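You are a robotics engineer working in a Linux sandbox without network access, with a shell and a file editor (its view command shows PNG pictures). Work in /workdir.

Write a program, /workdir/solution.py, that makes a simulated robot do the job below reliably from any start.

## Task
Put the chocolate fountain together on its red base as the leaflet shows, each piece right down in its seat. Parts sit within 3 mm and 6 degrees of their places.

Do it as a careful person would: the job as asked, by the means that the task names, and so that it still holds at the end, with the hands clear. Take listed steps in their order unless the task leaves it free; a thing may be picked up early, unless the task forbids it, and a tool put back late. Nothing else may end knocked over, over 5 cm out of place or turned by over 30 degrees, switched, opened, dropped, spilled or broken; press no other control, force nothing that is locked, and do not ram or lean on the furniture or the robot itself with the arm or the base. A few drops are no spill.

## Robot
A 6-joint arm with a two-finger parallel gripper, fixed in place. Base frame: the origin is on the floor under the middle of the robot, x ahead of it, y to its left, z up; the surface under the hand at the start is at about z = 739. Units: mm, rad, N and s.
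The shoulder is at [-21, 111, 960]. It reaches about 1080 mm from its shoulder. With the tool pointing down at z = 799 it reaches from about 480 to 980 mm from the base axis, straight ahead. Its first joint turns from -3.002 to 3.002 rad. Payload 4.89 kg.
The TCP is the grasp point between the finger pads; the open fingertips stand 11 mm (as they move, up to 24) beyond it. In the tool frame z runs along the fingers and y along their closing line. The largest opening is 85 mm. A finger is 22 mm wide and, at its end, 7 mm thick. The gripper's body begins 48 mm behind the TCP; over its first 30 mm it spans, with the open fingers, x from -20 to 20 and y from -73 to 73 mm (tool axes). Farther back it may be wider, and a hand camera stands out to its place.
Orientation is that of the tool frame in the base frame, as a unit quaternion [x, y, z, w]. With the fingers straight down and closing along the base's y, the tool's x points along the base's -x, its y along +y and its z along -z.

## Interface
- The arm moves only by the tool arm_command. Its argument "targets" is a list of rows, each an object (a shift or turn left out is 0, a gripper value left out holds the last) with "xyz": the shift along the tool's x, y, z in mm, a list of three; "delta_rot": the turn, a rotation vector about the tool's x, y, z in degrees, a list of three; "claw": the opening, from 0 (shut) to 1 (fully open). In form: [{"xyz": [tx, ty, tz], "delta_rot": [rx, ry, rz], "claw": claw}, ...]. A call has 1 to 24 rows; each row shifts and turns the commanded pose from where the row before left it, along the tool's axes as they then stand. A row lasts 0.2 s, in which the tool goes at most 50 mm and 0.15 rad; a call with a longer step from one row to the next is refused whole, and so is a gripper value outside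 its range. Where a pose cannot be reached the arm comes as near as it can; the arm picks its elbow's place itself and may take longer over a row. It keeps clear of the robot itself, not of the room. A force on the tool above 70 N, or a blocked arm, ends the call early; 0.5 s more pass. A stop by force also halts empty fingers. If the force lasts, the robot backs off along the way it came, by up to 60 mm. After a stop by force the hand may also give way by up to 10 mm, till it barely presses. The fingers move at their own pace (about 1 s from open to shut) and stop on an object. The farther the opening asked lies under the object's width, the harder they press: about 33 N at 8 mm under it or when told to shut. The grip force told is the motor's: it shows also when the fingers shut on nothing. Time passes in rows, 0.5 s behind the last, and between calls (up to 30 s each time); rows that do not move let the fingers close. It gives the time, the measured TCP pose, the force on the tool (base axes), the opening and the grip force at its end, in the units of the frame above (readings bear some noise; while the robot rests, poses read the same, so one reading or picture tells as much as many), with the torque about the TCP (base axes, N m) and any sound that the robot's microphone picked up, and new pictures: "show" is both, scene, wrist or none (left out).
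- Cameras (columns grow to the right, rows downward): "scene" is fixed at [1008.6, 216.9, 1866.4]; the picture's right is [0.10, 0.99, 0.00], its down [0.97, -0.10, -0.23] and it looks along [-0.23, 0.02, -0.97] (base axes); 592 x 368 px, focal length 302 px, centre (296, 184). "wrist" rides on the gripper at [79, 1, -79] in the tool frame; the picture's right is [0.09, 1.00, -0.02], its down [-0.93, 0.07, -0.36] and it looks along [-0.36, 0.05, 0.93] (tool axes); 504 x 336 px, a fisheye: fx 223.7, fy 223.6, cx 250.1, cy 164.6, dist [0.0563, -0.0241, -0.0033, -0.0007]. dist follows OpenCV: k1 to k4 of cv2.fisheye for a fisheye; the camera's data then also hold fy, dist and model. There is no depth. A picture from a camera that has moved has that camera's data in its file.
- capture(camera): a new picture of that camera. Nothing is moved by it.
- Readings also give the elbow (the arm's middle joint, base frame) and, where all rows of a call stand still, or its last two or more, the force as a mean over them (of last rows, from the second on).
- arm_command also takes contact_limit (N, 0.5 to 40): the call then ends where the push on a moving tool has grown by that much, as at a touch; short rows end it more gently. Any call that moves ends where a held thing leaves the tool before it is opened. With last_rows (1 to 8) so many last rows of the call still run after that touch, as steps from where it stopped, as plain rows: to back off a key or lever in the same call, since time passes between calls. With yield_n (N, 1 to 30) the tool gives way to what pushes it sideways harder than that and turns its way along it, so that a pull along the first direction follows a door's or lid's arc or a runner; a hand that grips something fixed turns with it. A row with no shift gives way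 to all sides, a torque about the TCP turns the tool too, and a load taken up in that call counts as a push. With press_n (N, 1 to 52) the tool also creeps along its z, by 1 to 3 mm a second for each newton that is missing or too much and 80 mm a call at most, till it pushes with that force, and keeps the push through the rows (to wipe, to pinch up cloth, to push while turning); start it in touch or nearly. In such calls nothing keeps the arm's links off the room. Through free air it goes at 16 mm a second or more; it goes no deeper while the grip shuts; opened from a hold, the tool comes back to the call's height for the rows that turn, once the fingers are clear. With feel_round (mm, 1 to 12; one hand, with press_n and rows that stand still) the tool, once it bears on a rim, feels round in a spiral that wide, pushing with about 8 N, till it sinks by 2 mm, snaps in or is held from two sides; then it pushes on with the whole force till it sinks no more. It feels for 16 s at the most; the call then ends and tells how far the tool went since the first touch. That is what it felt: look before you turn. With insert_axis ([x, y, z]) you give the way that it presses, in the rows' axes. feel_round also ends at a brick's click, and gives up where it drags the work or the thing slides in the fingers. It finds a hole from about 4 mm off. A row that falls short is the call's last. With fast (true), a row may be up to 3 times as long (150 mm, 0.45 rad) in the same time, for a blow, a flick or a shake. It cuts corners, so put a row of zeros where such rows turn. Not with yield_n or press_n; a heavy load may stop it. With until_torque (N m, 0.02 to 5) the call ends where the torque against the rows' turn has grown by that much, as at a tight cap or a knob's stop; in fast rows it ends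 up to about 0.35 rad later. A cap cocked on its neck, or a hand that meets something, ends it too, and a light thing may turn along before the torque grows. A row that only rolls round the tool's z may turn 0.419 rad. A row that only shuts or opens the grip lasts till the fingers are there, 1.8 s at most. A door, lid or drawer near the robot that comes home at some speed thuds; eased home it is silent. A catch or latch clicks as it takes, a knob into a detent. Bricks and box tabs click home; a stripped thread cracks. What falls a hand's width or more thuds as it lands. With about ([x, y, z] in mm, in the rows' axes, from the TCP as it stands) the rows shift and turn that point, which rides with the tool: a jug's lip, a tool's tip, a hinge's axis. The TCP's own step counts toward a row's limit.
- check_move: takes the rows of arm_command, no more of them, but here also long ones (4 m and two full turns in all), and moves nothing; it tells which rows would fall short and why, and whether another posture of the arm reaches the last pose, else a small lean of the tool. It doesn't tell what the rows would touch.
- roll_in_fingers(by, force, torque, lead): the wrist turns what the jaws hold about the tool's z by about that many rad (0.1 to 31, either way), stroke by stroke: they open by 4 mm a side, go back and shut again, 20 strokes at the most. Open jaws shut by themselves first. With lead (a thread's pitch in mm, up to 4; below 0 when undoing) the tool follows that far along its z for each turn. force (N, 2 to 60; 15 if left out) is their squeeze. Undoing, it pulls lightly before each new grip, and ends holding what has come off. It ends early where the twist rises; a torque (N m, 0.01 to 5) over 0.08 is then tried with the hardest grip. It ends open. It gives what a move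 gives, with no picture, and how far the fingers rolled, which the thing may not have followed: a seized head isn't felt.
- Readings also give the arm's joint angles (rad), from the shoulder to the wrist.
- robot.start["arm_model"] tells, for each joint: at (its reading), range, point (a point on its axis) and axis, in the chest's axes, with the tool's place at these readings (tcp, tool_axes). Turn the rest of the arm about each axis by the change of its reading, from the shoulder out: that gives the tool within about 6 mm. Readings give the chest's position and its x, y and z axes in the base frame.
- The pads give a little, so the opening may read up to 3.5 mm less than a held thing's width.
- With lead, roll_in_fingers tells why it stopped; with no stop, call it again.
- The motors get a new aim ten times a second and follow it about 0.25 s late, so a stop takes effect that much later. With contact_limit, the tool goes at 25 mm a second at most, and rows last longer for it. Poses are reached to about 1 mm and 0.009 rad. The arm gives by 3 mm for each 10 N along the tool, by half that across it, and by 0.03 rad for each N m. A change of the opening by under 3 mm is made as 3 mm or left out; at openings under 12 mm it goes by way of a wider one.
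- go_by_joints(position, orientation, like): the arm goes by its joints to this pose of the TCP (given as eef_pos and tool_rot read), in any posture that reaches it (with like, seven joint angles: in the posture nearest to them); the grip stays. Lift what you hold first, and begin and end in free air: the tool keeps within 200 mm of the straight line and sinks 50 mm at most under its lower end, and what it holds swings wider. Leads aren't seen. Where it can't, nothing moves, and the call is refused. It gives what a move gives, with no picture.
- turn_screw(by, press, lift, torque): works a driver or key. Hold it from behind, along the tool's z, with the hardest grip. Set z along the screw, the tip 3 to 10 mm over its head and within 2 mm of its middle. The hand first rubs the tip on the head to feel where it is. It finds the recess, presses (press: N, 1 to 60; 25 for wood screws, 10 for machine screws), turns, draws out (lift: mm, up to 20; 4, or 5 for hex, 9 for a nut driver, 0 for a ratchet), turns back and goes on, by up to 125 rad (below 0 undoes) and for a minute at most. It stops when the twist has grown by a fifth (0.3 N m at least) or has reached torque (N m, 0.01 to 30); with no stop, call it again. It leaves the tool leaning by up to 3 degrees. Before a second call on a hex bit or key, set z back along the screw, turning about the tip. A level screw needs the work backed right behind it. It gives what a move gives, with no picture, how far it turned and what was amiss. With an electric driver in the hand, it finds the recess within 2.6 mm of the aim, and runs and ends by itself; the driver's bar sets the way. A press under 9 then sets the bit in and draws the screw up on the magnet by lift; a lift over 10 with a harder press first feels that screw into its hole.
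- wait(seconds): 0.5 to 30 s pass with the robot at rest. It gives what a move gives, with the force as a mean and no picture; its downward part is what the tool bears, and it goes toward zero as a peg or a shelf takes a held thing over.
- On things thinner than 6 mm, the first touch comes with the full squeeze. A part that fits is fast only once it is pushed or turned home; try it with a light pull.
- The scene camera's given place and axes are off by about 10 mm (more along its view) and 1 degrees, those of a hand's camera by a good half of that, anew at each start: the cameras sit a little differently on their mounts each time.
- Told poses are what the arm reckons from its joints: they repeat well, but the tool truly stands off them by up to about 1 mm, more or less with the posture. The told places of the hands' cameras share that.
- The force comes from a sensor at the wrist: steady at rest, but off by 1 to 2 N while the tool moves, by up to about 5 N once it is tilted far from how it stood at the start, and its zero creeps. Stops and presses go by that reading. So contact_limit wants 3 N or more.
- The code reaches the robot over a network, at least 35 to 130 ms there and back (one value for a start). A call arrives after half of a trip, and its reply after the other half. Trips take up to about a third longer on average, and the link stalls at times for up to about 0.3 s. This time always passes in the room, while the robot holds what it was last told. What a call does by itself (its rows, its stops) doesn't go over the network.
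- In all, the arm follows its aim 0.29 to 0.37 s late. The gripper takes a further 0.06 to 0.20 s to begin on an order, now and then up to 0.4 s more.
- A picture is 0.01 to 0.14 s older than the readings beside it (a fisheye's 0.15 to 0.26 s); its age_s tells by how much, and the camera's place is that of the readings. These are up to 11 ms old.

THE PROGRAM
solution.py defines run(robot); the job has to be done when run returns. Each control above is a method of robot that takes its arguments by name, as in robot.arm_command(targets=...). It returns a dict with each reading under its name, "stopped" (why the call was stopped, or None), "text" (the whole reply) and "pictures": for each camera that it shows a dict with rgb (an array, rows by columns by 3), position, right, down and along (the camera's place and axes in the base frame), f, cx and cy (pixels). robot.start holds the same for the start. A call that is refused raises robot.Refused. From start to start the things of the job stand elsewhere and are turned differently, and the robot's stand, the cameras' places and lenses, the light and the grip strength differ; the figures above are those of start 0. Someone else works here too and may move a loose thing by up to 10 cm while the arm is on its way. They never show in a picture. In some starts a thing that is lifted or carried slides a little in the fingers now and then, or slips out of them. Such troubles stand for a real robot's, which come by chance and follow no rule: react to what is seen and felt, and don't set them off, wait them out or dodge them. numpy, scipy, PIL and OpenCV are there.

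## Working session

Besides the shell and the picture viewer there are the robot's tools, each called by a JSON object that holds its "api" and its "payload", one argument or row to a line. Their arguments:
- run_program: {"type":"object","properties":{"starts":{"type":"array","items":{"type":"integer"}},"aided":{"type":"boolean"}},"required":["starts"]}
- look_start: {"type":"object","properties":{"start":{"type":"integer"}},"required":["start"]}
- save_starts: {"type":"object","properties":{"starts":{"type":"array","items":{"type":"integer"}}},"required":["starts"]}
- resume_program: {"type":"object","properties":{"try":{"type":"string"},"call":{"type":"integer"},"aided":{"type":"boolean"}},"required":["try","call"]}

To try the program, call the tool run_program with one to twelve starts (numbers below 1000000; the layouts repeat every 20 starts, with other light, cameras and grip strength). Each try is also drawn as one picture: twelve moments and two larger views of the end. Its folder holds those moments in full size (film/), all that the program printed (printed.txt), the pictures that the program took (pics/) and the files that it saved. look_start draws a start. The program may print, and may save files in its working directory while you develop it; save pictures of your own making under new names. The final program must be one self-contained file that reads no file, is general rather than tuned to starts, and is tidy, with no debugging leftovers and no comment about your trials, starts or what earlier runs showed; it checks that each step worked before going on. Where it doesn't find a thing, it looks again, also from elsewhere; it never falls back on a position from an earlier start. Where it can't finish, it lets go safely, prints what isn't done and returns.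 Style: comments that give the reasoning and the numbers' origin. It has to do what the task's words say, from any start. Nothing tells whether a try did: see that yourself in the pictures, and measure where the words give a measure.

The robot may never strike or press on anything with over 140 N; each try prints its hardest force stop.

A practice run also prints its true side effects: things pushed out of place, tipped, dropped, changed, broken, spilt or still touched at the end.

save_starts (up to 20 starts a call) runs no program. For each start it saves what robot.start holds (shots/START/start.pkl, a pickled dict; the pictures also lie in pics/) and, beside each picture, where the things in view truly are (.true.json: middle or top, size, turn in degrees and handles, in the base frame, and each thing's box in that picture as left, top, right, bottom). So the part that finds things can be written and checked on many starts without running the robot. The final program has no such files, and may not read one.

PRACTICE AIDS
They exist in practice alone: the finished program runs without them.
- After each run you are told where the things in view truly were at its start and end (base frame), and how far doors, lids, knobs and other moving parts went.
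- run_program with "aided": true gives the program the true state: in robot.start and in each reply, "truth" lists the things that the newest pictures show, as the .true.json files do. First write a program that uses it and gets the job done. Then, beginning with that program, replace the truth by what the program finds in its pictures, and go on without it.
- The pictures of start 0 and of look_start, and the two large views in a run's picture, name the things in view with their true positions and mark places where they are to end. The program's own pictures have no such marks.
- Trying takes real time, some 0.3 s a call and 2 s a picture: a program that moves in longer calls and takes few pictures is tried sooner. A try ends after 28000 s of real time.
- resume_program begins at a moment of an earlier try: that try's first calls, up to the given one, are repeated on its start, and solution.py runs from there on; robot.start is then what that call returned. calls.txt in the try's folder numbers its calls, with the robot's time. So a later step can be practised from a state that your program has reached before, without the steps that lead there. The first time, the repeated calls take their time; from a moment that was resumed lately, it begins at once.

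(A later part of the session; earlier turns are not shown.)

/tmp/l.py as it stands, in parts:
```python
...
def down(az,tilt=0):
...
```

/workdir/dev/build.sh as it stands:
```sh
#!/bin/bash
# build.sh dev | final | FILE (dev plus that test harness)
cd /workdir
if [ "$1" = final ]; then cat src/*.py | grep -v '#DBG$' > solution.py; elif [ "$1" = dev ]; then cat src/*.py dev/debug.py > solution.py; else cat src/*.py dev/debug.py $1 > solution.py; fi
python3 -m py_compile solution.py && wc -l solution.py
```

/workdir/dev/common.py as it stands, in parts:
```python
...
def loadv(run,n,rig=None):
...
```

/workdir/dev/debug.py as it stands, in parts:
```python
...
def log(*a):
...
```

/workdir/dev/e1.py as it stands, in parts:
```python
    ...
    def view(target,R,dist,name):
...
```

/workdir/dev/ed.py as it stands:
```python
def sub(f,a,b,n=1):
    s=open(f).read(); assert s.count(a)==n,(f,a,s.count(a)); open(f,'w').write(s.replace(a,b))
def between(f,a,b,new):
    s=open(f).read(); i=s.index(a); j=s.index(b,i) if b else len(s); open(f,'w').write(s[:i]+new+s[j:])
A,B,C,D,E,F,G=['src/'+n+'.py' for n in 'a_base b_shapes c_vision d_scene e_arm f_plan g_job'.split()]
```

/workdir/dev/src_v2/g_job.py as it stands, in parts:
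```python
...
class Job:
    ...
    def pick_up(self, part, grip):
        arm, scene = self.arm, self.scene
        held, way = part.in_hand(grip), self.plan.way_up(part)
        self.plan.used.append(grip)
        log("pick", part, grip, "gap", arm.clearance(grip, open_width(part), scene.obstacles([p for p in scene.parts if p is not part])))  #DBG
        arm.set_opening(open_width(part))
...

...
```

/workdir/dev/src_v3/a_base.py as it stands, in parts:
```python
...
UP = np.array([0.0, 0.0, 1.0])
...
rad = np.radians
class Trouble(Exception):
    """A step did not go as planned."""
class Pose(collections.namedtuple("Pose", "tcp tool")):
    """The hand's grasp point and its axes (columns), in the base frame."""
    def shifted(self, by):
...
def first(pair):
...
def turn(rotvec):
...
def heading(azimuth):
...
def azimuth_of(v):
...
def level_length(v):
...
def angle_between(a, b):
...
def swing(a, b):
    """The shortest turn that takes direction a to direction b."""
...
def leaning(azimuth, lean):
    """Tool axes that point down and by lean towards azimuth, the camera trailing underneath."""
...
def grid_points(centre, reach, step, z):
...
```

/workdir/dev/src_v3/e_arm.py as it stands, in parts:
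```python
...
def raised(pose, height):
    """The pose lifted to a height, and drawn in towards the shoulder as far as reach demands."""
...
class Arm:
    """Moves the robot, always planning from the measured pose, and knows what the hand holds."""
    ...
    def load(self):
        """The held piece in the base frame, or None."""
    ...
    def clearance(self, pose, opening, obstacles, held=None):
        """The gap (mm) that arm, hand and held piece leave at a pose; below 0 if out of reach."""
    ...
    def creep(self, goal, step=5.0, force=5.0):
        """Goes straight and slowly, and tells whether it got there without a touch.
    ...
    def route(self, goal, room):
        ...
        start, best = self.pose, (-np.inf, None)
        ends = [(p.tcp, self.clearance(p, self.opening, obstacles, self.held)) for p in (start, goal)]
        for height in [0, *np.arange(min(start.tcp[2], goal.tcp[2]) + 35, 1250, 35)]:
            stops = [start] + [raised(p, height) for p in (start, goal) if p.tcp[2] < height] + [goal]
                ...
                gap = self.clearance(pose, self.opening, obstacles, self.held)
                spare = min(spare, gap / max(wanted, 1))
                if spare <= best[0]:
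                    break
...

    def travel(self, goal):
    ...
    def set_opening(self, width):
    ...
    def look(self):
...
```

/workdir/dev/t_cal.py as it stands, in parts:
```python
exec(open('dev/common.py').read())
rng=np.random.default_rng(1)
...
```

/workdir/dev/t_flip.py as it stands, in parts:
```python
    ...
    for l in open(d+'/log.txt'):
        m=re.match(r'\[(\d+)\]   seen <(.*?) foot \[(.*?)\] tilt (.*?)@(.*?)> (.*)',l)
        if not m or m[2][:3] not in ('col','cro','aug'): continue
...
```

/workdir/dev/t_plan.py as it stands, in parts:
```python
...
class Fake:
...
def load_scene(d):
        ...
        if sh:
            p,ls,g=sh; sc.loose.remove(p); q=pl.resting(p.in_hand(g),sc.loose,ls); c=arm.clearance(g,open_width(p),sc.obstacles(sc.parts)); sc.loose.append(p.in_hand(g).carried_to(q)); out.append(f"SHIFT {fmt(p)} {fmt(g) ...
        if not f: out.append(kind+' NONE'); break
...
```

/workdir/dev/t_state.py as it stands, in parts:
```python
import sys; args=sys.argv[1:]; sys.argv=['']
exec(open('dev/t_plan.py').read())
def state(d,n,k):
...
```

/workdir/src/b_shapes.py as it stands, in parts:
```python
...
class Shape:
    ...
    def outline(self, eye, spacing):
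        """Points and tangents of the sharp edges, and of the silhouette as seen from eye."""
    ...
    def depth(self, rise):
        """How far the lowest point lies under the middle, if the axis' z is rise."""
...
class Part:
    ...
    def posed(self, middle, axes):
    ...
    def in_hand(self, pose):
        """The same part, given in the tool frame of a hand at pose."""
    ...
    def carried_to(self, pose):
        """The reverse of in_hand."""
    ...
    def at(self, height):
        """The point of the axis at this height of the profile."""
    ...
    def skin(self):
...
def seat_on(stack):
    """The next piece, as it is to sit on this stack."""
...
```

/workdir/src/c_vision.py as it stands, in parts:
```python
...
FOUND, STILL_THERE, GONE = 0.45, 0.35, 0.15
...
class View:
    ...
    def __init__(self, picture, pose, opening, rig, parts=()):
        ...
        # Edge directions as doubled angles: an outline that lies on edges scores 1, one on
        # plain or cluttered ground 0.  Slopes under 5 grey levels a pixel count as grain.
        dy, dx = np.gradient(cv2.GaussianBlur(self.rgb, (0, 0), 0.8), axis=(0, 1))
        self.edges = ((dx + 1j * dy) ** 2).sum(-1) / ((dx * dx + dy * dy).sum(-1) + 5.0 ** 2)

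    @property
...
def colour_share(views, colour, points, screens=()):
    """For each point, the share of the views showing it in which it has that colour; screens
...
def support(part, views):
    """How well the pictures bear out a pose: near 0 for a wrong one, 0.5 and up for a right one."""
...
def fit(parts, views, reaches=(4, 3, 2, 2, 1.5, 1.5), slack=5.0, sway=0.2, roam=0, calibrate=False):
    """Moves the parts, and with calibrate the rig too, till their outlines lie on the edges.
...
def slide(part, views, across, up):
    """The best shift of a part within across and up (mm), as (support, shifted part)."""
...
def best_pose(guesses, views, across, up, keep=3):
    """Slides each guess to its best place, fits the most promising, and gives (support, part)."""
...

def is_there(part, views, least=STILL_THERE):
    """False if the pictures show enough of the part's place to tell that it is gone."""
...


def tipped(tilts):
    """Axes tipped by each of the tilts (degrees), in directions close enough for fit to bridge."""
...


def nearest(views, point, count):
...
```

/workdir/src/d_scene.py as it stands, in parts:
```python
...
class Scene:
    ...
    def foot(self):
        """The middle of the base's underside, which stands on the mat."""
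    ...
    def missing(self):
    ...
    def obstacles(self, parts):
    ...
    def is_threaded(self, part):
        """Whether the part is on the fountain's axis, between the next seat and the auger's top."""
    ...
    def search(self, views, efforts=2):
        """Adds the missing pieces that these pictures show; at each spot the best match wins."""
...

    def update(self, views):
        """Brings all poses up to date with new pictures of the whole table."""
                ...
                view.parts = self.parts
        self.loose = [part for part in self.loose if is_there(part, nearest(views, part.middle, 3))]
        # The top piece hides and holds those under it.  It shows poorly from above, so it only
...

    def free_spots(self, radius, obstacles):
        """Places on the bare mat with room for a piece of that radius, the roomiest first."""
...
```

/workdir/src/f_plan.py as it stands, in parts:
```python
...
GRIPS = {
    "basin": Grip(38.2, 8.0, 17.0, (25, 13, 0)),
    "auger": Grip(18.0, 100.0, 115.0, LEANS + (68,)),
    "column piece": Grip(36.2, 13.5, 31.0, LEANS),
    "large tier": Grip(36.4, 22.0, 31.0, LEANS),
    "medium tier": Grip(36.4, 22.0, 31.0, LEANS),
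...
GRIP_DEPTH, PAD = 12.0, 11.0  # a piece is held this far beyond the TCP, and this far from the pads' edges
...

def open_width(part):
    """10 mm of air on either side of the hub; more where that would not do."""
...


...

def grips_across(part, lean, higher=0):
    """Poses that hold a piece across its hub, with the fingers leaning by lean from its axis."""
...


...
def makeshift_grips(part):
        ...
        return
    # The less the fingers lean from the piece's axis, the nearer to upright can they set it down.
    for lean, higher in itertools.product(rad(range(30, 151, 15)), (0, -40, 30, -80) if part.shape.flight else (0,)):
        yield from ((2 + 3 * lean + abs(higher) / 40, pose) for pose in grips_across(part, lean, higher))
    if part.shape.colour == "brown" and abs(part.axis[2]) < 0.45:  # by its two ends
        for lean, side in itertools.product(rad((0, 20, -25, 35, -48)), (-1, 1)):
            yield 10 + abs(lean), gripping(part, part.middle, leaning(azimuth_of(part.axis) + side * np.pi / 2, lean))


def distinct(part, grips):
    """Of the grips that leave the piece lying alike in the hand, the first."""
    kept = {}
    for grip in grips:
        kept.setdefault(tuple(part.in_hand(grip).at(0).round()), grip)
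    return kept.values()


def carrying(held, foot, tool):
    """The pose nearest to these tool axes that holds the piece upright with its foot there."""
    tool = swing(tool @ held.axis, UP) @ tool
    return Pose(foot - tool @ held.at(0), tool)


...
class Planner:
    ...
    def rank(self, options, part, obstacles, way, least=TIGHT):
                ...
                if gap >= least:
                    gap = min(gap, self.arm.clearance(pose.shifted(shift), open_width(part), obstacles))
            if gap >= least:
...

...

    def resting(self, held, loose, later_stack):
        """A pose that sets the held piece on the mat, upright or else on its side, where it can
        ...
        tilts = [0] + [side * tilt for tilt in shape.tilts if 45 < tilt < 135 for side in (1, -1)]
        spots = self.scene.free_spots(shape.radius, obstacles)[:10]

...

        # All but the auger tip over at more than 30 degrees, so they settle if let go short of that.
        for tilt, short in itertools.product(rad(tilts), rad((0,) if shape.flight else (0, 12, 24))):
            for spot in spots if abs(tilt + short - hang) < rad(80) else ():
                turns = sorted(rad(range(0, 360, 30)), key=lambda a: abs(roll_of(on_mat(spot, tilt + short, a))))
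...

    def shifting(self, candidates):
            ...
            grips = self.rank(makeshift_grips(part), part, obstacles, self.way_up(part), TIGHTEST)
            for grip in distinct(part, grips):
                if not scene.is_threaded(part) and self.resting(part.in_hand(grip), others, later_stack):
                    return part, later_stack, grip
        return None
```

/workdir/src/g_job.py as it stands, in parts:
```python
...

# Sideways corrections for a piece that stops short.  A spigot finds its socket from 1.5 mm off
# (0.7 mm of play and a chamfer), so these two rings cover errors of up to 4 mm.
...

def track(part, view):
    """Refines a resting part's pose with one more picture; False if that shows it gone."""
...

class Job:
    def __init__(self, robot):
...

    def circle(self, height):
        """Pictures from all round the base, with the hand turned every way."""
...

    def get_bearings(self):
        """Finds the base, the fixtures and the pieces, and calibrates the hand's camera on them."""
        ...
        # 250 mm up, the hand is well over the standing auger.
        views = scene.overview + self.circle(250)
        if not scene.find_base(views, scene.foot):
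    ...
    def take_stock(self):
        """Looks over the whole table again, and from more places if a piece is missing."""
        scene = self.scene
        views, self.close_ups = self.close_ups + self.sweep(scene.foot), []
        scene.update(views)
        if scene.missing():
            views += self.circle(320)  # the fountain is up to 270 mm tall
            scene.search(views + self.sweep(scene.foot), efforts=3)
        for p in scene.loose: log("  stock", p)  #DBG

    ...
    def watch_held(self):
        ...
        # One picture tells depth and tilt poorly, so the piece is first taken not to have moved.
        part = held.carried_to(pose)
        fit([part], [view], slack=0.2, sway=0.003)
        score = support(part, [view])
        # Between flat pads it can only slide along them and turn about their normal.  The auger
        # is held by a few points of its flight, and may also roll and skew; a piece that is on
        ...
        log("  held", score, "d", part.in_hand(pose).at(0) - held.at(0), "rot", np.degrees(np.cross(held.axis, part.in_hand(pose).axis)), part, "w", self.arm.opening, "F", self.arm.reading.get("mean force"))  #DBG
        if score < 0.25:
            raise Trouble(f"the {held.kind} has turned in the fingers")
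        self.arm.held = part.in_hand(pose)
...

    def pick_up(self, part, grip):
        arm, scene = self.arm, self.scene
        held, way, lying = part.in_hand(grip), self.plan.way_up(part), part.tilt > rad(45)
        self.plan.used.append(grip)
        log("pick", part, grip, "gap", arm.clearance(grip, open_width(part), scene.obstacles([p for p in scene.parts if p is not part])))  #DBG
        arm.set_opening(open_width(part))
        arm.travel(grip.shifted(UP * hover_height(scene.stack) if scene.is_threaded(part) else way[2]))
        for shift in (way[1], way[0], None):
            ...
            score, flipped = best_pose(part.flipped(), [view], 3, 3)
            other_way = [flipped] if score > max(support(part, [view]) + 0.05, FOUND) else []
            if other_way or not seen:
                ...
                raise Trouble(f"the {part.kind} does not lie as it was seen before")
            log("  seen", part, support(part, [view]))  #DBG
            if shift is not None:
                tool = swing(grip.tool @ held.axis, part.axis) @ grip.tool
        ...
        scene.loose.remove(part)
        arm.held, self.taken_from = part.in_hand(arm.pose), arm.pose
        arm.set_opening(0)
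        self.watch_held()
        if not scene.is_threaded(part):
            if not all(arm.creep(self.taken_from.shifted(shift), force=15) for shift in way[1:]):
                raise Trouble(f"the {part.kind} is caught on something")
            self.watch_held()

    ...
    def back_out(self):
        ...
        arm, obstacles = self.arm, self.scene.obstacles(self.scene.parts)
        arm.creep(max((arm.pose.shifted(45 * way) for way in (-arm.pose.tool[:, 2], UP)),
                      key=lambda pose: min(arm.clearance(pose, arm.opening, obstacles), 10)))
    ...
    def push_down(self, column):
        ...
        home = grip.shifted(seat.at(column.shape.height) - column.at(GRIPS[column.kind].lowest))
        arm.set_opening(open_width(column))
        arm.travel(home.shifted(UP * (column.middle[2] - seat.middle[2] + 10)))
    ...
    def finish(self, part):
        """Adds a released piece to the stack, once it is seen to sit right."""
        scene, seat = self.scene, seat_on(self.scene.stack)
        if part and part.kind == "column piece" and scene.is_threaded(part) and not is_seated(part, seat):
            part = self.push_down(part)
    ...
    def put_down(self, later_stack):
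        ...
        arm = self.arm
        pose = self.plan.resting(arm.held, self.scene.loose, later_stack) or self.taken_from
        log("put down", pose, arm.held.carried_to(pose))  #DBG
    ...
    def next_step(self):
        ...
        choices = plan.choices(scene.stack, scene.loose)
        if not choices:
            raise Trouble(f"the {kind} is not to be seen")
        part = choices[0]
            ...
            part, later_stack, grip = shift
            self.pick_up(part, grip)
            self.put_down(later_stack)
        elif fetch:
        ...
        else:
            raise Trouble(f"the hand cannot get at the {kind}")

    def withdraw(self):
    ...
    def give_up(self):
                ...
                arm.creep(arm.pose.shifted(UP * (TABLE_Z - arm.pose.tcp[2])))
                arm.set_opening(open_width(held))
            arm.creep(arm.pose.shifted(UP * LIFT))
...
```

```bash
cd /workdir && cat > dev/slips.py <<'P'
import sys,re,numpy as np
n=0
for d in sys.argv[1:]:
    L=open(d+'/log.txt').read().splitlines(); base=np.array(re.search(r'base foot \[(.*?)\]','\n'.join(L))[1].split(),float)
    inj=False; k=0
    for i,l in enumerate(L):
        if '] pick' in l: m=re.search(r'<(.*?) foot \[(.*?)\] tilt (.*?)@',l); kind,p0=m[1],np.array(m[2].split(),float); inj=False; k+=1
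        if 'INJECT' in l: inj=True
        if 'SLIP' in l and not inj:
            t=np.array(re.search(r'tcp \[(.*?)\]',l)[1].split(),float)
            nxt=next((x for x in L[i:] if '] pick <'+kind in x),'')
            print(d[5:],kind[:6],'up %.0f moved %.0f from axis %.0f'%(t[2]-base[2]-38,np.linalg.norm((t-p0)[:2]),np.linalg.norm((t-base)[:2])),'->',re.sub(r'.*?foot (.*?)>.*',r'\1',nxt))
    n+=k
print(n,'picks')
P
python3 dev/slips.py runs/014_* runs/016_* runs/017_start3[5689] runs/017_start4* runs/020_* runs/021_start6*
```

```text
016_start24 large  up 327 moved 32 from axis 203 -> [650.9  64.2 750.7] tilt 1.3@142
016_start24 crown up 84 moved 8 from axis 448 -> [ 632.8 -633.6  769.1] tilt 179.6@78
017_start38 auger up 198 moved 2 from axis 150 -> [513.2 323.2 742.5] tilt 0.2@96
017_start39 column up 70 moved 8 from axis 208 -> [ 871.9 -143.6  737.9] tilt 1.6@-56
017_start39 medium up 33 moved 7 from axis 183 -> [781.7 302.6 749. ] tilt 1.9@-58
017_start39 small  up 98 moved 10 from axis 219 -> [586.1 -37.8 748.9] tilt 6.1@-7
017_start39 small  up 198 moved 100 from axis 123 -> 
017_start41 large  up 79 moved 8 from axis 249 -> [605.9 417.8 754.2] tilt 0.2@-146
017_start41 column up 56 moved 7 from axis 190 -> [730.7  25.9 754.2] tilt 1.4@-155
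020_start46 auger up 155 moved 8 from axis 221 -> [618.2  26.3 747.6] tilt 0.2@27
020_start46 column up 70 moved 6 from axis 224 -> [ 753.4 -111.5  764. ] tilt 89.7@-162
020_start55 column up 207 moved 243 from axis 118 -> [720.8 260.1 737.5] tilt 1.5@152
021_start62 column up 38 moved 9 from axis 318 -> [ 866.8 -277.2  747.4] tilt 2.3@-28
021_start64 column up 49 moved 24 from axis 458 -> [836.2 271.4 759.7] tilt 92.1@73
021_start64 large  up 56 moved 9 from axis 189 -> [626.8  49.2 751.1] tilt 0.7@170
021_start64 large  up 60 moved 9 from axis 186 -> [628.4  47.3 750.3] tilt 1.3@2
021_start64 column up 21 moved 40 from axis 280 -> [668.8 113.2 770.7] tilt 91.5@57
021_start64 column up 131 moved 112 from axis 228 -> [686.4 200.8 742.8] tilt 1.8@-117
021_start64 column up 235 moved 85 from axis 248 -> [907.  -80.5 759.2] tilt 92.7@-13
021_start64 column up 85 moved 338 from axis 201 -> [ 694.9 -261.9  769.7] tilt 90.1@148
021_start64 crown up 57 moved 31 from axis 204 -> [ 838.2 -315.2  768.3] tilt 178.6@124
295 picks
```

```bash
cd /workdir && cat > dev/t_edge.py <<'P'
exec(open('dev/common.py').read())
import re
rng=np.random.default_rng(0)
def edges(rgb,mode):
    g=cv2.GaussianBlur(rgb,(0,0),0.8); dy,dx=np.gradient(g,axis=(0,1)); e=(dx*dx+dy*dy).sum(-1)
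    if mode=='noise': c=np.maximum(4*np.median(e[60:220,100:400]),1.5**2)
    elif mode=='dark': c=(np.clip(g.mean(-1)/20+1,2,5))**2
    else: c=float(mode)**2
    return ((dx+1j*dy)**2).sum(-1)/(e+c), np.sqrt(np.median(e[60:220,100:400]))
modes=['5','3','dark','noise']; R=collections.defaultdict(list); N=[]
for d in sys.argv[1:]:
    ns=[]
    for l in open(d+'/log.txt'):
        m=re.match(r'\[(\d+)\]   seen <(.*?) foot \[(.*?)\] tilt (.*?)@(.*?)> (.*)',l) or re.match(r'\[(188)\]    there\? <(.*?) foot \[(.*?)\] tilt (.*?)@(.*?)> (.*)',l)
        if not m or float(m[6])<0.1 or (float(m[6])>0.6 and rng.random()>0.25): continue
        v=loadv(d,int(m[1])); foot=np.array(m[3].split(),float)
        p=min((q for q in v.parts if q.kind==m[2]),key=lambda q:np.linalg.norm(q.at(0)-foot)); p.middle=p.middle+foot-p.at(0)
        w=p.posed(p.middle+heading(rng.uniform(0,7))*25,p.axes)
        row=[]
        for mode in modes:
            v.edges,n=edges(v.rgb,mode); row+=[best_pose([p],[v],5,0)[0],best_pose([w],[v],5,0)[0]]
        R[m[2]].append(row); ns.append(n)
    N.append(np.min(ns))
print('noise',np.round(N,1))
for k,r in R.items():
    r=np.array(r); print(k[:6],len(r),' | '.join(f"{m}: right {r[:,2*i].min():.2f} {r[:,2*i].mean():.2f} wrong {r[:,2*i+1].mean():.2f} {r[:,2*i+1].max():.2f}" for i,m in enumerate(modes)))
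P
python3 dev/t_edge.py runs/021_start6[1248] runs/020_* runs/017_start3[689] runs/017_start4*
```

```text
Traceback (most recent call last):
  File "/workdir/dev/t_edge.py", line 15, in <module>
    if not m or float(m[6])<0.1 or (float(m[6])>0.6 and rng.random()>0.25): continue
                ~~~~~^^^^^^
ValueError: could not convert string to float: '0.33 1 [-0.07  0.61  0.48]'
```

```bash
cd /workdir && sed -i 's/> (\.\*)/> (\\S*)/g' dev/t_edge.py && python3 dev/t_edge.py runs/021_start6[1248] runs/020_* runs/017_start3[689] runs/017_start4*
```

```text
noise [2.2 2.3 1.6 2.2 2.2 1.6 1.5 2.3 0.8 0.9 1.7 1.6 1.5 1.5 0.9 1.6 1.9 2. ]
basin 21 5: right 0.54 0.67 wrong 0.08 0.21 | 3: right 0.64 0.76 wrong 0.09 0.28 | dark: right 0.58 0.69 wrong 0.08 0.21 | noise: right 0.57 0.72 wrong 0.09 0.26
auger 34 5: right 0.18 0.64 wrong 0.11 0.32 | 3: right 0.20 0.67 wrong 0.11 0.33 | dark: right 0.18 0.64 wrong 0.11 0.32 | noise: right 0.17 0.63 wrong 0.11 0.32
column 53 5: right 0.34 0.73 wrong 0.13 0.44 | 3: right 0.44 0.77 wrong 0.15 0.46 | dark: right 0.48 0.77 wrong 0.15 0.48 | noise: right 0.37 0.75 wrong 0.14 0.46
large  19 5: right 0.50 0.69 wrong 0.14 0.33 | 3: right 0.55 0.75 wrong 0.16 0.35 | dark: right 0.51 0.70 wrong 0.15 0.33 | noise: right 0.52 0.67 wrong 0.14 0.32
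medium 15 5: right 0.56 0.69 wrong 0.12 0.21 | 3: right 0.63 0.74 wrong 0.14 0.25 | dark: right 0.58 0.70 wrong 0.12 0.21 | noise: right 0.52 0.69 wrong 0.12 0.21
small  20 5: right 0.56 0.68 wrong 0.08 0.32 | 3: right 0.63 0.75 wrong 0.10 0.33 | dark: right 0.58 0.70 wrong 0.08 0.32 | noise: right 0.56 0.69 wrong 0.09 0.27
crown 16 5: right 0.47 0.62 wrong 0.17 0.42 | 3: right 0.49 0.67 wrong 0.19 0.42 | dark: right 0.48 0.65 wrong 0.18 0.42 | noise: right 0.48 0.66 wrong 0.19 0.42
```

```bash
cd /workdir && python3 - <<'P'
exec(open('dev/ed.py').read())
# ---- vision
sub(C,'''Slopes under 5 grey levels a pixel count as grain.
        dy, dx = np.gradient(cv2.GaussianBlur(self.rgb, (0, 0), 0.8), axis=(0, 1))
        self.edges = ((dx + 1j * dy) ** 2).sum(-1) / ((dx * dx + dy * dy).sum(-1) + 5.0 ** 2)
''','''Slopes under 5 grey levels a pixel count as grain, in
        # the shade those under 2.
        smooth = cv2.GaussianBlur(self.rgb, (0, 0), 0.8)
        (dy, dx), grain = np.gradient(smooth, axis=(0, 1)), np.interp(smooth.mean(-1), (20, 80), (2, 5))
        self.edges = ((dx + 1j * dy) ** 2).sum(-1) / ((dx * dx + dy * dy).sum(-1) + grain ** 2)
''')
between(C,"def is_there(","def tipped(",'''def is_hidden(part, views):
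    """Whether the pictures show too little of the part's place to judge by."""
    return sum(len(view.outline(part)[0]) for view in views) < 25


def is_there(part, views, least=STILL_THERE):
    """False if the pictures show that the part is gone."""
    if is_hidden(part, views): return True  #DBG
    score, now = best_pose([part], views, 5, 0)  #DBG
    if score < 0.5: log("   there?", part, score, len(views), now.middle - part.middle)  #DBG
    return is_hidden(part, views) or best_pose([part], views, 5, 0)[0] > least


def track(part, view):
    """Refines a resting part's pose with one more picture; False if that contradicts the others."""
    views = nearest(part.views + [view], part.middle, 7) or [view]
    _, now = best_pose([part], views, 4, 4)
    log("  seen", now, support(now, [view]))  #DBG
    if not is_hidden(now, [view]) and support(now, [view]) < STILL_THERE:
        return False
    part.middle, part.axes, part.views = now.middle, now.axes, views
    return True


''')
between(G,"def track(part, view):","class Job:","")
sub(G,'''            log("  seen", part, support(part, [view]))  #DBG\n''','')
sub(G,"if score > max(support(part, [view]) + 0.05, FOUND) else []","if score > max(support(part, [view]) + 0.05, FOUND) and not threaded else []")
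sub(G,"""        held, way, lying = part.in_hand(grip), self.plan.way_up(part), part.tilt > rad(45)
""","""        held, way = part.in_hand(grip), self.plan.way_up(part)
        lying, threaded = part.tilt > rad(45), scene.is_threaded(part)
""")
sub(G,"if scene.is_threaded(part) else way[2]))","if threaded else way[2]))")
sub(G,"""        if not scene.is_threaded(part):
            if not all(""","""        if not threaded:
            if not all(""")
sub(G,"""        part = held.carried_to(pose)
        fit([part]""","""        part = held.carried_to(pose)
        if is_hidden(part, [view]):
            return view
        fit([part]""")
# ---- scene
between(D,"    def update(self","        self.loose = [part for part in self.loose if is_there",'''    def follow_fountain(self, views, reach=0):
        """Shifts the stack to where the pictures show it, within reach and 15 mm more."""
        widest = max(self.stack[:2], key=lambda part: sum(len(view.outline(part)[0]) for view in views))
        spots = grid_points(widest.middle, reach, 30, widest.middle[2]).reshape(-1, 3)
        _, now = max((slide(widest.posed(spot, widest.axes), views, 15, 0) for spot in spots), key=first)
        fit([now], views, slack=(5, 5, 0.01), sway=1e-4)  # it can only have slid along the mat
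        log("  fountain", widest.kind, support(now, views), now.middle - widest.middle)  #DBG
        if support(now, views) < STILL_THERE:
            return False
        if level_length(now.middle - widest.middle) > 1.5:  # pictures differ among themselves by up to that
            for part in self.stack:
                part.middle, part.views = part.middle + now.middle - widest.middle, list(views)
        return True

    def update(self, views):
        """Brings all poses up to date with new pictures of the whole table."""
''')
P
sed -n '/def follow_fountain/,/^# ---/p' src/d_scene.py
```

```text
    def follow_fountain(self, views, reach=0):
        """Shifts the stack to where the pictures show it, within reach and 15 mm more."""
        widest = max(self.stack[:2], key=lambda part: sum(len(view.outline(part)[0]) for view in views))
        spots = grid_points(widest.middle, reach, 30, widest.middle[2]).reshape(-1, 3)
        _, now = max((slide(widest.posed(spot, widest.axes), views, 15, 0) for spot in spots), key=first)
        fit([now], views, slack=(5, 5, 0.01), sway=1e-4)  # it can only have slid along the mat
        log("  fountain", widest.kind, support(now, views), now.middle - widest.middle)  #DBG
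        if support(now, views) < STILL_THERE:
            return False
        if level_length(now.middle - widest.middle) > 1.5:  # pictures differ among themselves by up to that
            for part in self.stack:
                part.middle, part.views = part.middle + now.middle - widest.middle, list(views)
        return True

    def update(self, views):
        """Brings all poses up to date with new pictures of the whole table."""
        self.loose = [part for part in self.loose if is_there(part, nearest(views, part.middle, 3))]
        # The top piece hides and holds those under it.  It shows poorly from above, so it only
        # counts as gone if it turns up elsewhere.
        doubtful = self.stack.pop() if len(self.stack) > 2 and not is_there(self.stack[-1], views) else None
        self.search(views)
        if doubtful:
            self.loose = [part for part in self.loose if part.kind != doubtful.kind or not self.is_threaded(part)]
            self.stack += [doubtful][:self.missing()[doubtful.kind]]

    def free_spots(self, radius, obstacles):
        """Places on the bare mat with room for a piece of that radius, the roomiest first."""
        grid = grid_points(self.foot, 500, 10, self.foot[2])
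        mat = 10 * ndimage.distance_transform_edt(colour_share(self.overview, "teal", grid) > 0.5)
        clear = cKDTree(obstacles.data[:, :2]).query(grid[..., :2])[0]
        # The mat only has to carry the piece; other things should also leave 40 mm for the fingers.
        grid, room = grid[::4, ::4], np.minimum(mat, clear - 40)[::4, ::4]
        return grid[room > radius + 10][np.argsort(-room[room > radius + 10])]
```

```bash
cd /workdir && python3 - <<'P'
exec(open('dev/ed.py').read())
# ---- scene
between(D,"        # The top piece hides and holds","        self.search(views)\n",'''        # The top piece holds those under it.  It can hardly leave, so it only counts as gone if it
        # turns up elsewhere.
        top = self.stack[-1]
        doubtful = len(self.stack) > 2 and not is_there(top, nearest(views, top.middle, 3)) and self.stack.pop()
''')
between(D,"    def free_spots(","",'''    def free_spots(self, radius, obstacles, near):
        """Places on the bare mat with room for a piece of that radius, the roomy and near ones first."""
        grid = grid_points(self.foot, 500, 10, self.foot[2])
        mat = 10 * ndimage.distance_transform_edt(colour_share(self.overview, "teal", grid) > 0.5)
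        clear = cKDTree(obstacles.data[:, :2]).query(grid[..., :2])[0]
        # The mat only has to carry the piece; other things should also leave 40 mm for the fingers.
        grid, room = grid[::4, ::4], np.minimum(mat, clear - 40)[::4, ::4] - radius
        cost = 0.1 * level_length(grid - near) - np.minimum(room, 50)
        return grid[room > 10][np.argsort(cost[room > 10])]


''')
# ---- arm
sub(E,'''                spare = min(spare, gap / max(wanted, 1))
''','''                spare = min(spare, gap / wanted if wanted > 0.5 else spare)
''')
sub(E,'''        ends = [(p.tcp, self.clearance(p, self.opening, obstacles, self.held)) for p in (start, goal)]
''','''        # Wherever the arm is, it may leave; but it will not go where there is no room at all.
        ends = [(p.tcp, max(self.clearance(p, self.opening, obstacles, self.held), least))
                for p, least in ((start, -1), (goal, 4))]
''')
# ---- plan
between(F,"def open_width(part):","def grips_across(",'''def open_width(part, pose):
    """The opening with which the fingers come to a piece, and leave it."""
    if part.tilt > rad(45):  # a fallen piece may lie in a tight place, so it gets just 6 mm a side
        return min(2 * np.abs((part.skin() - pose.tcp) @ pose.tool[:, 1]).max() + 12, 85)
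    if part.shape.flight:
        return 56  # the standing auger falls over at a touch
    return GRIPS[part.kind].width * part.rig.scale + 20


def gripping(part, point, tool):
    """The pose with the pads at that point, or as much higher as keeps their corners off the ground."""
    ground = part.middle[2] - part.shape.depth(part.axis[2]) * part.rig.scale
    if part.tilt > rad(45):
        ground = max(ground, point[2] - part.shape.radius)  # the auger may lean on something
    corner = point[2] - PAD * (abs(tool[2, 0]) + abs(tool[2, 2]))
    least = 11 if part.tilt > rad(150) else 2  # an overturned crown is held over its flare
    return Pose(point + UP * max(ground + least - corner, 0) - GRIP_DEPTH * tool[:, 2], tool)


''')
between(F,"    # The less the fingers lean from the piece's axis","def distinct(",'''    # The less the fingers lean from the piece's axis, the nearer to upright can they set it down.
    for lean, higher in itertools.product(rad(range(30, 151, 15)), range(-96, 40, 12) if part.shape.flight else (0,)):
        yield from ((2 + 3 * lean + abs(higher) / 40, pose) for pose in grips_across(part, lean, higher))
    # Taken anyhow round its middle, a small piece squares itself between the pads.
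    for turned, lean in itertools.product(rad(range(0, 360, 15)), rad((0, 20, -25, 35, -48))):
        tool = leaning(azimuth_of(part.axis) + turned, lean)
        across = (part.skin() - part.middle) @ tool[:, 1]
        if np.ptp(across) < 79 and not part.shape.flight:
            point = part.middle + tool[:, 1] * (across.max() + across.min()) / 2 + UP * PAD / 2
            yield 10 + abs(lean) + 2 * abs(np.sin(2 * turned)), gripping(part, point, tool)


def squared(held):
    """The piece as the closing pads leave it: its axis along their closing line, or square to it."""
    axis = held.axis * ((0, 1, 0) if abs(held.axis[1]) > np.sqrt(0.5) else (1, 0, 1))
    if angle_between(held.axis, axis) < rad(5):
        return held
    return held.posed(held.middle * (1, 0, 1), swing(held.axis, axis) @ held.axes)


''')
sub(F,"open_width(part), obstacles))","open_width(part, pose), obstacles))")
sub(F,"    def resting(self, held, loose, later_stack):","    def resting(self, held, loose, later_stack, near):")
sub(F,"self.scene.free_spots(shape.radius, obstacles)[:10]","self.scene.free_spots(shape.radius, obstacles, near)[:15]")
between(F,"        # All but the auger tip over","            for spot in spots if",'''        # A piece also settles into a posture from well within the angle at which it would tip over.
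        tipping = np.arctan2(shape.corners[shape.corners[:, 1] < 1, 0].max(), shape.height / 2)
        for tilt, short in itertools.product(rad(tilts), np.arange(0, 0.75 * tipping, rad(12))):
''')
sub(F,"self.resting(part.in_hand(grip), others, later_stack):","self.resting(held, others, later_stack, grip.tcp):")
sub(F,"""            for grip in distinct(part, grips):
                if not scene""","""            for grip in distinct(part, grips):
                held = squared(part.in_hand(grip))
                if not scene""")
# ---- job
between(G,"    def circle(self","    def get_bearings(",'''    def circle(self, point, stations=ALL_ROUND):
        """Pictures from those of the stations round a point at which the hand has room."""
        views = []
        for turned, lean, back, aside in stations:
            azimuth = azimuth_of(point) + rad(turned)
            pose = raised(Pose(point + turn(UP * azimuth) @ (-back, aside, 0), leaning(azimuth, rad(lean))), 0)
            if self.arm.clearance(pose, self.arm.opening, self.scene.obstacles(self.scene.parts)) > 40:
                self.arm.travel(pose)
                views.append(self.arm.look())
        return views

''')
sub(G,"self.circle(250)","self.circle(scene.foot + UP * 250)")
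sub(G,'''# Sideways corrections''','''# Stations to look at a point from: the hand's turn and lean (degrees), and how far it stands back and aside.
ALL_ROUND = ((70, 35, 90, 30), (100, 0, -20, 40), (0, 0, 20, -70), (0, 40, 100, 0), (-50, 35, 80, 0), (-100, 0, -20, -40))
IN_FRONT = ((30, 42, 110, 0), (0, 42, 110, 0), (-30, 42, 110, 0))

# Sideways corrections''')
between(G,"        views, self.close_ups = self.close_ups + self.sweep","        for p in scene.loose: log(\"  stock\"",'''        views = self.sweep(scene.foot)
        if not (scene.follow_fountain(views) or scene.follow_fountain(views, 120)):
            raise Trouble("the fountain is not to be seen")
        # From above its pieces hide one another.  It is up to 270 mm tall.
        views += self.circle(scene.foot + UP * 260, IN_FRONT) + self.close_ups
        self.close_ups = []
        scene.update(views)
        if scene.missing():
            scene.search(views + self.circle(scene.foot + UP * 320) + self.sweep(scene.foot), efforts=3)
''')
sub(G,"arm.clearance(grip, open_width(part), scene","arm.clearance(grip, open_width(part, grip), scene")
sub(G,"""        arm.set_opening(open_width(part))
        arm.travel(""","""        arm.set_opening(open_width(part, grip))
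        arm.travel(""")
sub(G,"arm.held, self.taken_from = part.in_hand(arm.pose), arm.pose","arm.held, self.taken_from = squared(part.in_hand(arm.pose)), arm.pose")
sub(G,"""        arm.set_opening(open_width(part))
        views""","""        arm.set_opening(max(open_width(part, arm.pose), arm.opening + 10))
        views""")
sub(G,"open_width(column)","open_width(column, grip)")
sub(G,"arm.set_opening(open_width(held))","arm.set_opening(arm.opening + 20)")
sub(G,"self.plan.resting(arm.held, self.scene.loose, later_stack)","self.plan.resting(arm.held, self.scene.loose, later_stack, arm.pose.tcp)")
P
sed -n '/# ---- handling/,/def lower/p' src/g_job.py | head -5
```

```text
    # ---- handling

    def watch_held(self):
        """Takes a picture and finds in it how the held piece now lies in the fingers."""
        view = self.arm.look()
```

```bash
cd /workdir && python3 - <<'P'
exec(open('dev/ed.py').read())
sub(G,'''    def watch_held(self):
        """Takes a picture and finds in it how the held piece now lies in the fingers."""''','''    def watch_held(self, strict=True):
        """Takes a picture and finds in it how the held piece now lies in the fingers; one that
        is only to be put down (not strict) need not be made out."""''')
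sub(G,'''        if score < 0.25:
            raise Trouble(f"the {held.kind} has turned in the fingers")''','''        if strict and score < 0.25:
            raise Trouble(f"the {held.kind} has turned in the fingers")''')
sub(G,"    def pick_up(self, part, grip):\n","    def pick_up(self, part, grip, strict=True):\n        \"\"\"Comes down on a piece, checking it in three pictures, grips it, and lifts it unless it is threaded.\"\"\"\n")
sub(G,"""        arm.set_opening(0)
        self.watch_held()""","""        arm.set_opening(0)
        self.watch_held(strict)""")
sub(G,"""is caught on something")
            self.watch_held()""","""is caught on something")
            self.watch_held(strict)""")
sub(G,"""        self.watch_held()
        if arm.creep(pose.shifted(UP * 15)):""","""        self.watch_held(strict=False)
        if arm.creep(pose.shifted(UP * 15)):""")
sub(G,"            self.pick_up(part, grip)\n","            self.pick_up(part, grip, strict=False)\n")
sub(G,"""max((arm.pose.shifted(45 * way) for way in (-arm.pose.tool[:, 2], UP)),""","""max(arm.pose.shifted(-45 * arm.pose.tool[:, 2]), raised(arm.pose, arm.pose.tcp[2] + 45),""")
sub(G,"""        scene, seat = self.scene, seat_on(self.scene.stack)
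        if part and part.kind""","""        scene = self.scene
        if part:
            scene.follow_fountain(part.views)  # a push may have shifted it
        seat = seat_on(scene.stack)
        if part and part.kind""")
sub(G,"""        if not choices:
            raise""","""        if scene.missing()[kind]:  # it might be on the auger already
            raise""")
sub(G,"""        else:
            raise Trouble(f"the hand cannot get at the {kind}")""","""        else:
            self.close_ups = self.circle(part.middle + UP * 150)  # perhaps it lies otherwise than it seemed
            scene.loose.remove(part)
            raise Trouble(f"the hand cannot get at the {kind}")""")
for f in ('dev/t_plan.py','dev/t_rand.py'):
    s=open(f).read()
    s=s.replace("open_width(p)","open_width(p,g)").replace("open_width(part)","open_width(part,g)")
    s=s.replace("pl.resting(p.in_hand(g),sc.loose,ls)","pl.resting(squared(p.in_hand(g)),sc.loose,ls,g.tcp)").replace("sc.loose.append(p.in_hand(g)","sc.loose.append(squared(p.in_hand(g))")
    s=s.replace("pl.resting(p.in_hand(sh[2]),base,sc.stack)","pl.resting(squared(p.in_hand(sh[2])),base,sc.stack,sh[2].tcp)").replace("np.degrees(p.in_hand(sh[2])","np.degrees(squared(p.in_hand(sh[2]))")
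    open(f,'w').write(s)
P
cat > dev/t_rand.py <<'P'
# random fallen poses: can the planner recover?  t_rand.py SEED where(open|wedged|basin) RUNDIR...
import sys; args=sys.argv[1:]; sys.argv=['']
exec(open('dev/t_plan.py').read())
rng=np.random.default_rng(int(args[0])); res=collections.defaultdict(collections.Counter); where=args[1]; T=[]
for d in args[2:]:
  for step,tilt in ((2,90),(3,0),(3,90),(5,90),(5,180),(6,131),(8,0),(8,118),(9,0),(9,67),(9,180)):
    if where=='basin' and step in (2,6,8): continue
    if where=='open' and tilt==0: continue
    sc=load_scene(d); arm=Arm(Fake(pickle.load(open(d+'/start.pkl','rb'))),sc); pl=Planner(arm,sc)
    while len(sc.stack)<step: sc.loose.remove(pl.choices(sc.stack,sc.loose)[0]); sc.stack.append(seat_on(sc.stack))
    p0=pl.choices(sc.stack,sc.loose)[0]; sc.loose.remove(p0); base=list(sc.loose); ob=sc.obstacles(sc.parts); fo=sc.obstacles(sc.stack)
    for k in range(4):
        for _ in range(5000):
            ax=turn(heading(rng.uniform(0,7))*rad(tilt+.3)); m=p0.middle+(sc.foot-p0.middle)*rng.uniform(0,.6)+rng.normal(0,40,3)
            if where!='open': m=sc.foot+heading(azimuth_of(p0.middle-sc.foot)+rng.normal(0,.7))*(rng.uniform(85,125) if where=='wedged' else rng.uniform(40,65))
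            m[2]=(sc.stack[1].at(8)[2] if where=='basin' else sc.foot[2])+p0.shape.depth(ax[2,2])*sc.rig.scale
            p=p0.posed(m,ax)
            if ob.query(p.skin())[0].min()>3 and (where=='basin' or level_length(m-sc.foot)>80): break
        else: continue
        sc.loose=base+[p]; t0=time.time()
        if pl.fetching(p,sc.stack,sc.loose): r='direct'
        else:
            sh=pl.shifting([(p,sc.stack)])
            if sh: h=squared(p.in_hand(sh[2])); q=pl.resting(h,base,sc.stack,sh[2].tcp); r=('end' if abs(h.axis[1])>.7 else 'shift')+'%.0f'%np.degrees(h.carried_to(q).tilt)
            else: r='NOREST' if pl.rank(makeshift_grips(p),p,ob,pl.way_up(p),3) else 'NOGRIP'
        res[p.kind,step,tilt][r]+=1; T.append(time.time()-t0)
for k,v in res.items(): print(where,k,dict(v))
print('time',np.mean(T),max(T))
P
dev/build.sh dev; R="runs/017_start36 runs/017_start38 runs/017_start40"; (timeout 560 python3 dev/t_rand.py 1 open $R > dev/o1.txt 2>&1 & (timeout 280 python3 dev/t_rand.py 1 wedged $R; timeout 280 python3 dev/t_rand.py 1 basin $R) > dev/o2.txt 2>&1; wait); cat dev/o1.txt dev/o2.txt
```

```text
1591 solution.py
open ('auger', 2, 90) {'shift90': 5, 'direct': 4, 'shift0': 3}
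open ('column piece', 3, 90) {'end24': 3, 'direct': 3, 'shift90': 3, 'shift24': 3}
open ('column piece', 5, 90) {'direct': 7, 'end12': 1, 'shift90': 2, 'end24': 2}
open ('column piece', 5, 180) {'shift114': 3, 'shift90': 5, 'shift102': 4}
open ('medium tier', 6, 131) {'shift48': 3, 'end12': 2, 'shift36': 1, 'NOGRIP': 3, 'end24': 3}
open ('small tier', 8, 118) {'end12': 4, 'shift36': 2, 'shift118': 5, 'end24': 1}
open ('crown', 9, 67) {'direct': 11, 'shift12': 1}
open ('crown', 9, 180) {'shift79': 12}
time 0.9817338734865189 9.915297985076904
wedged ('auger', 2, 90) {'shift90': 4, 'shift0': 4, 'direct': 3, 'NOGRIP': 1}
wedged ('column piece', 3, 0) {'direct': 10, 'shift0': 2}
wedged ('column piece', 3, 90) {'shift24': 1, 'direct': 1, 'end24': 5, 'shift90': 4, 'NOGRIP': 1}
wedged ('column piece', 5, 90) {'direct': 4, 'end12': 2, 'end24': 4, 'shift90': 2}
wedged ('column piece', 5, 180) {'shift90': 9, 'shift114': 1, 'shift102': 2}
wedged ('medium tier', 6, 131) {'NOREST': 3, 'end12': 5, 'NOGRIP': 4}
wedged ('small tier', 8, 0) {'direct': 12}
wedged ('small tier', 8, 118) {'shift118': 7, 'end12': 2, 'end24': 2, 'shift36': 1}
wedged ('crown', 9, 0) {'direct': 12}
wedged ('crown', 9, 67) {'direct': 4, 'end24': 4, 'shift67': 3, 'shift24': 1}
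wedged ('crown', 9, 180) {'shift79': 6, 'shift91': 5, 'NOGRIP': 1}
time 1.2481423833153464 26.8625705242157
basin ('column piece', 3, 0) {'direct': 12}
basin ('column piece', 3, 90) {'shift90': 4, 'end12': 2, 'end24': 5, 'NOGRIP': 1}
basin ('column piece', 5, 90) {'NOGRIP': 12}
basin ('column piece', 5, 180) {'NOGRIP': 5}
basin ('crown', 9, 0) {'NOGRIP': 12}
basin ('crown', 9, 180) {'NOGRIP': 12}
basin ('crown', 9, 67) {'NOGRIP': 2}
time 0.7319534287523868 1.5273525714874268
```

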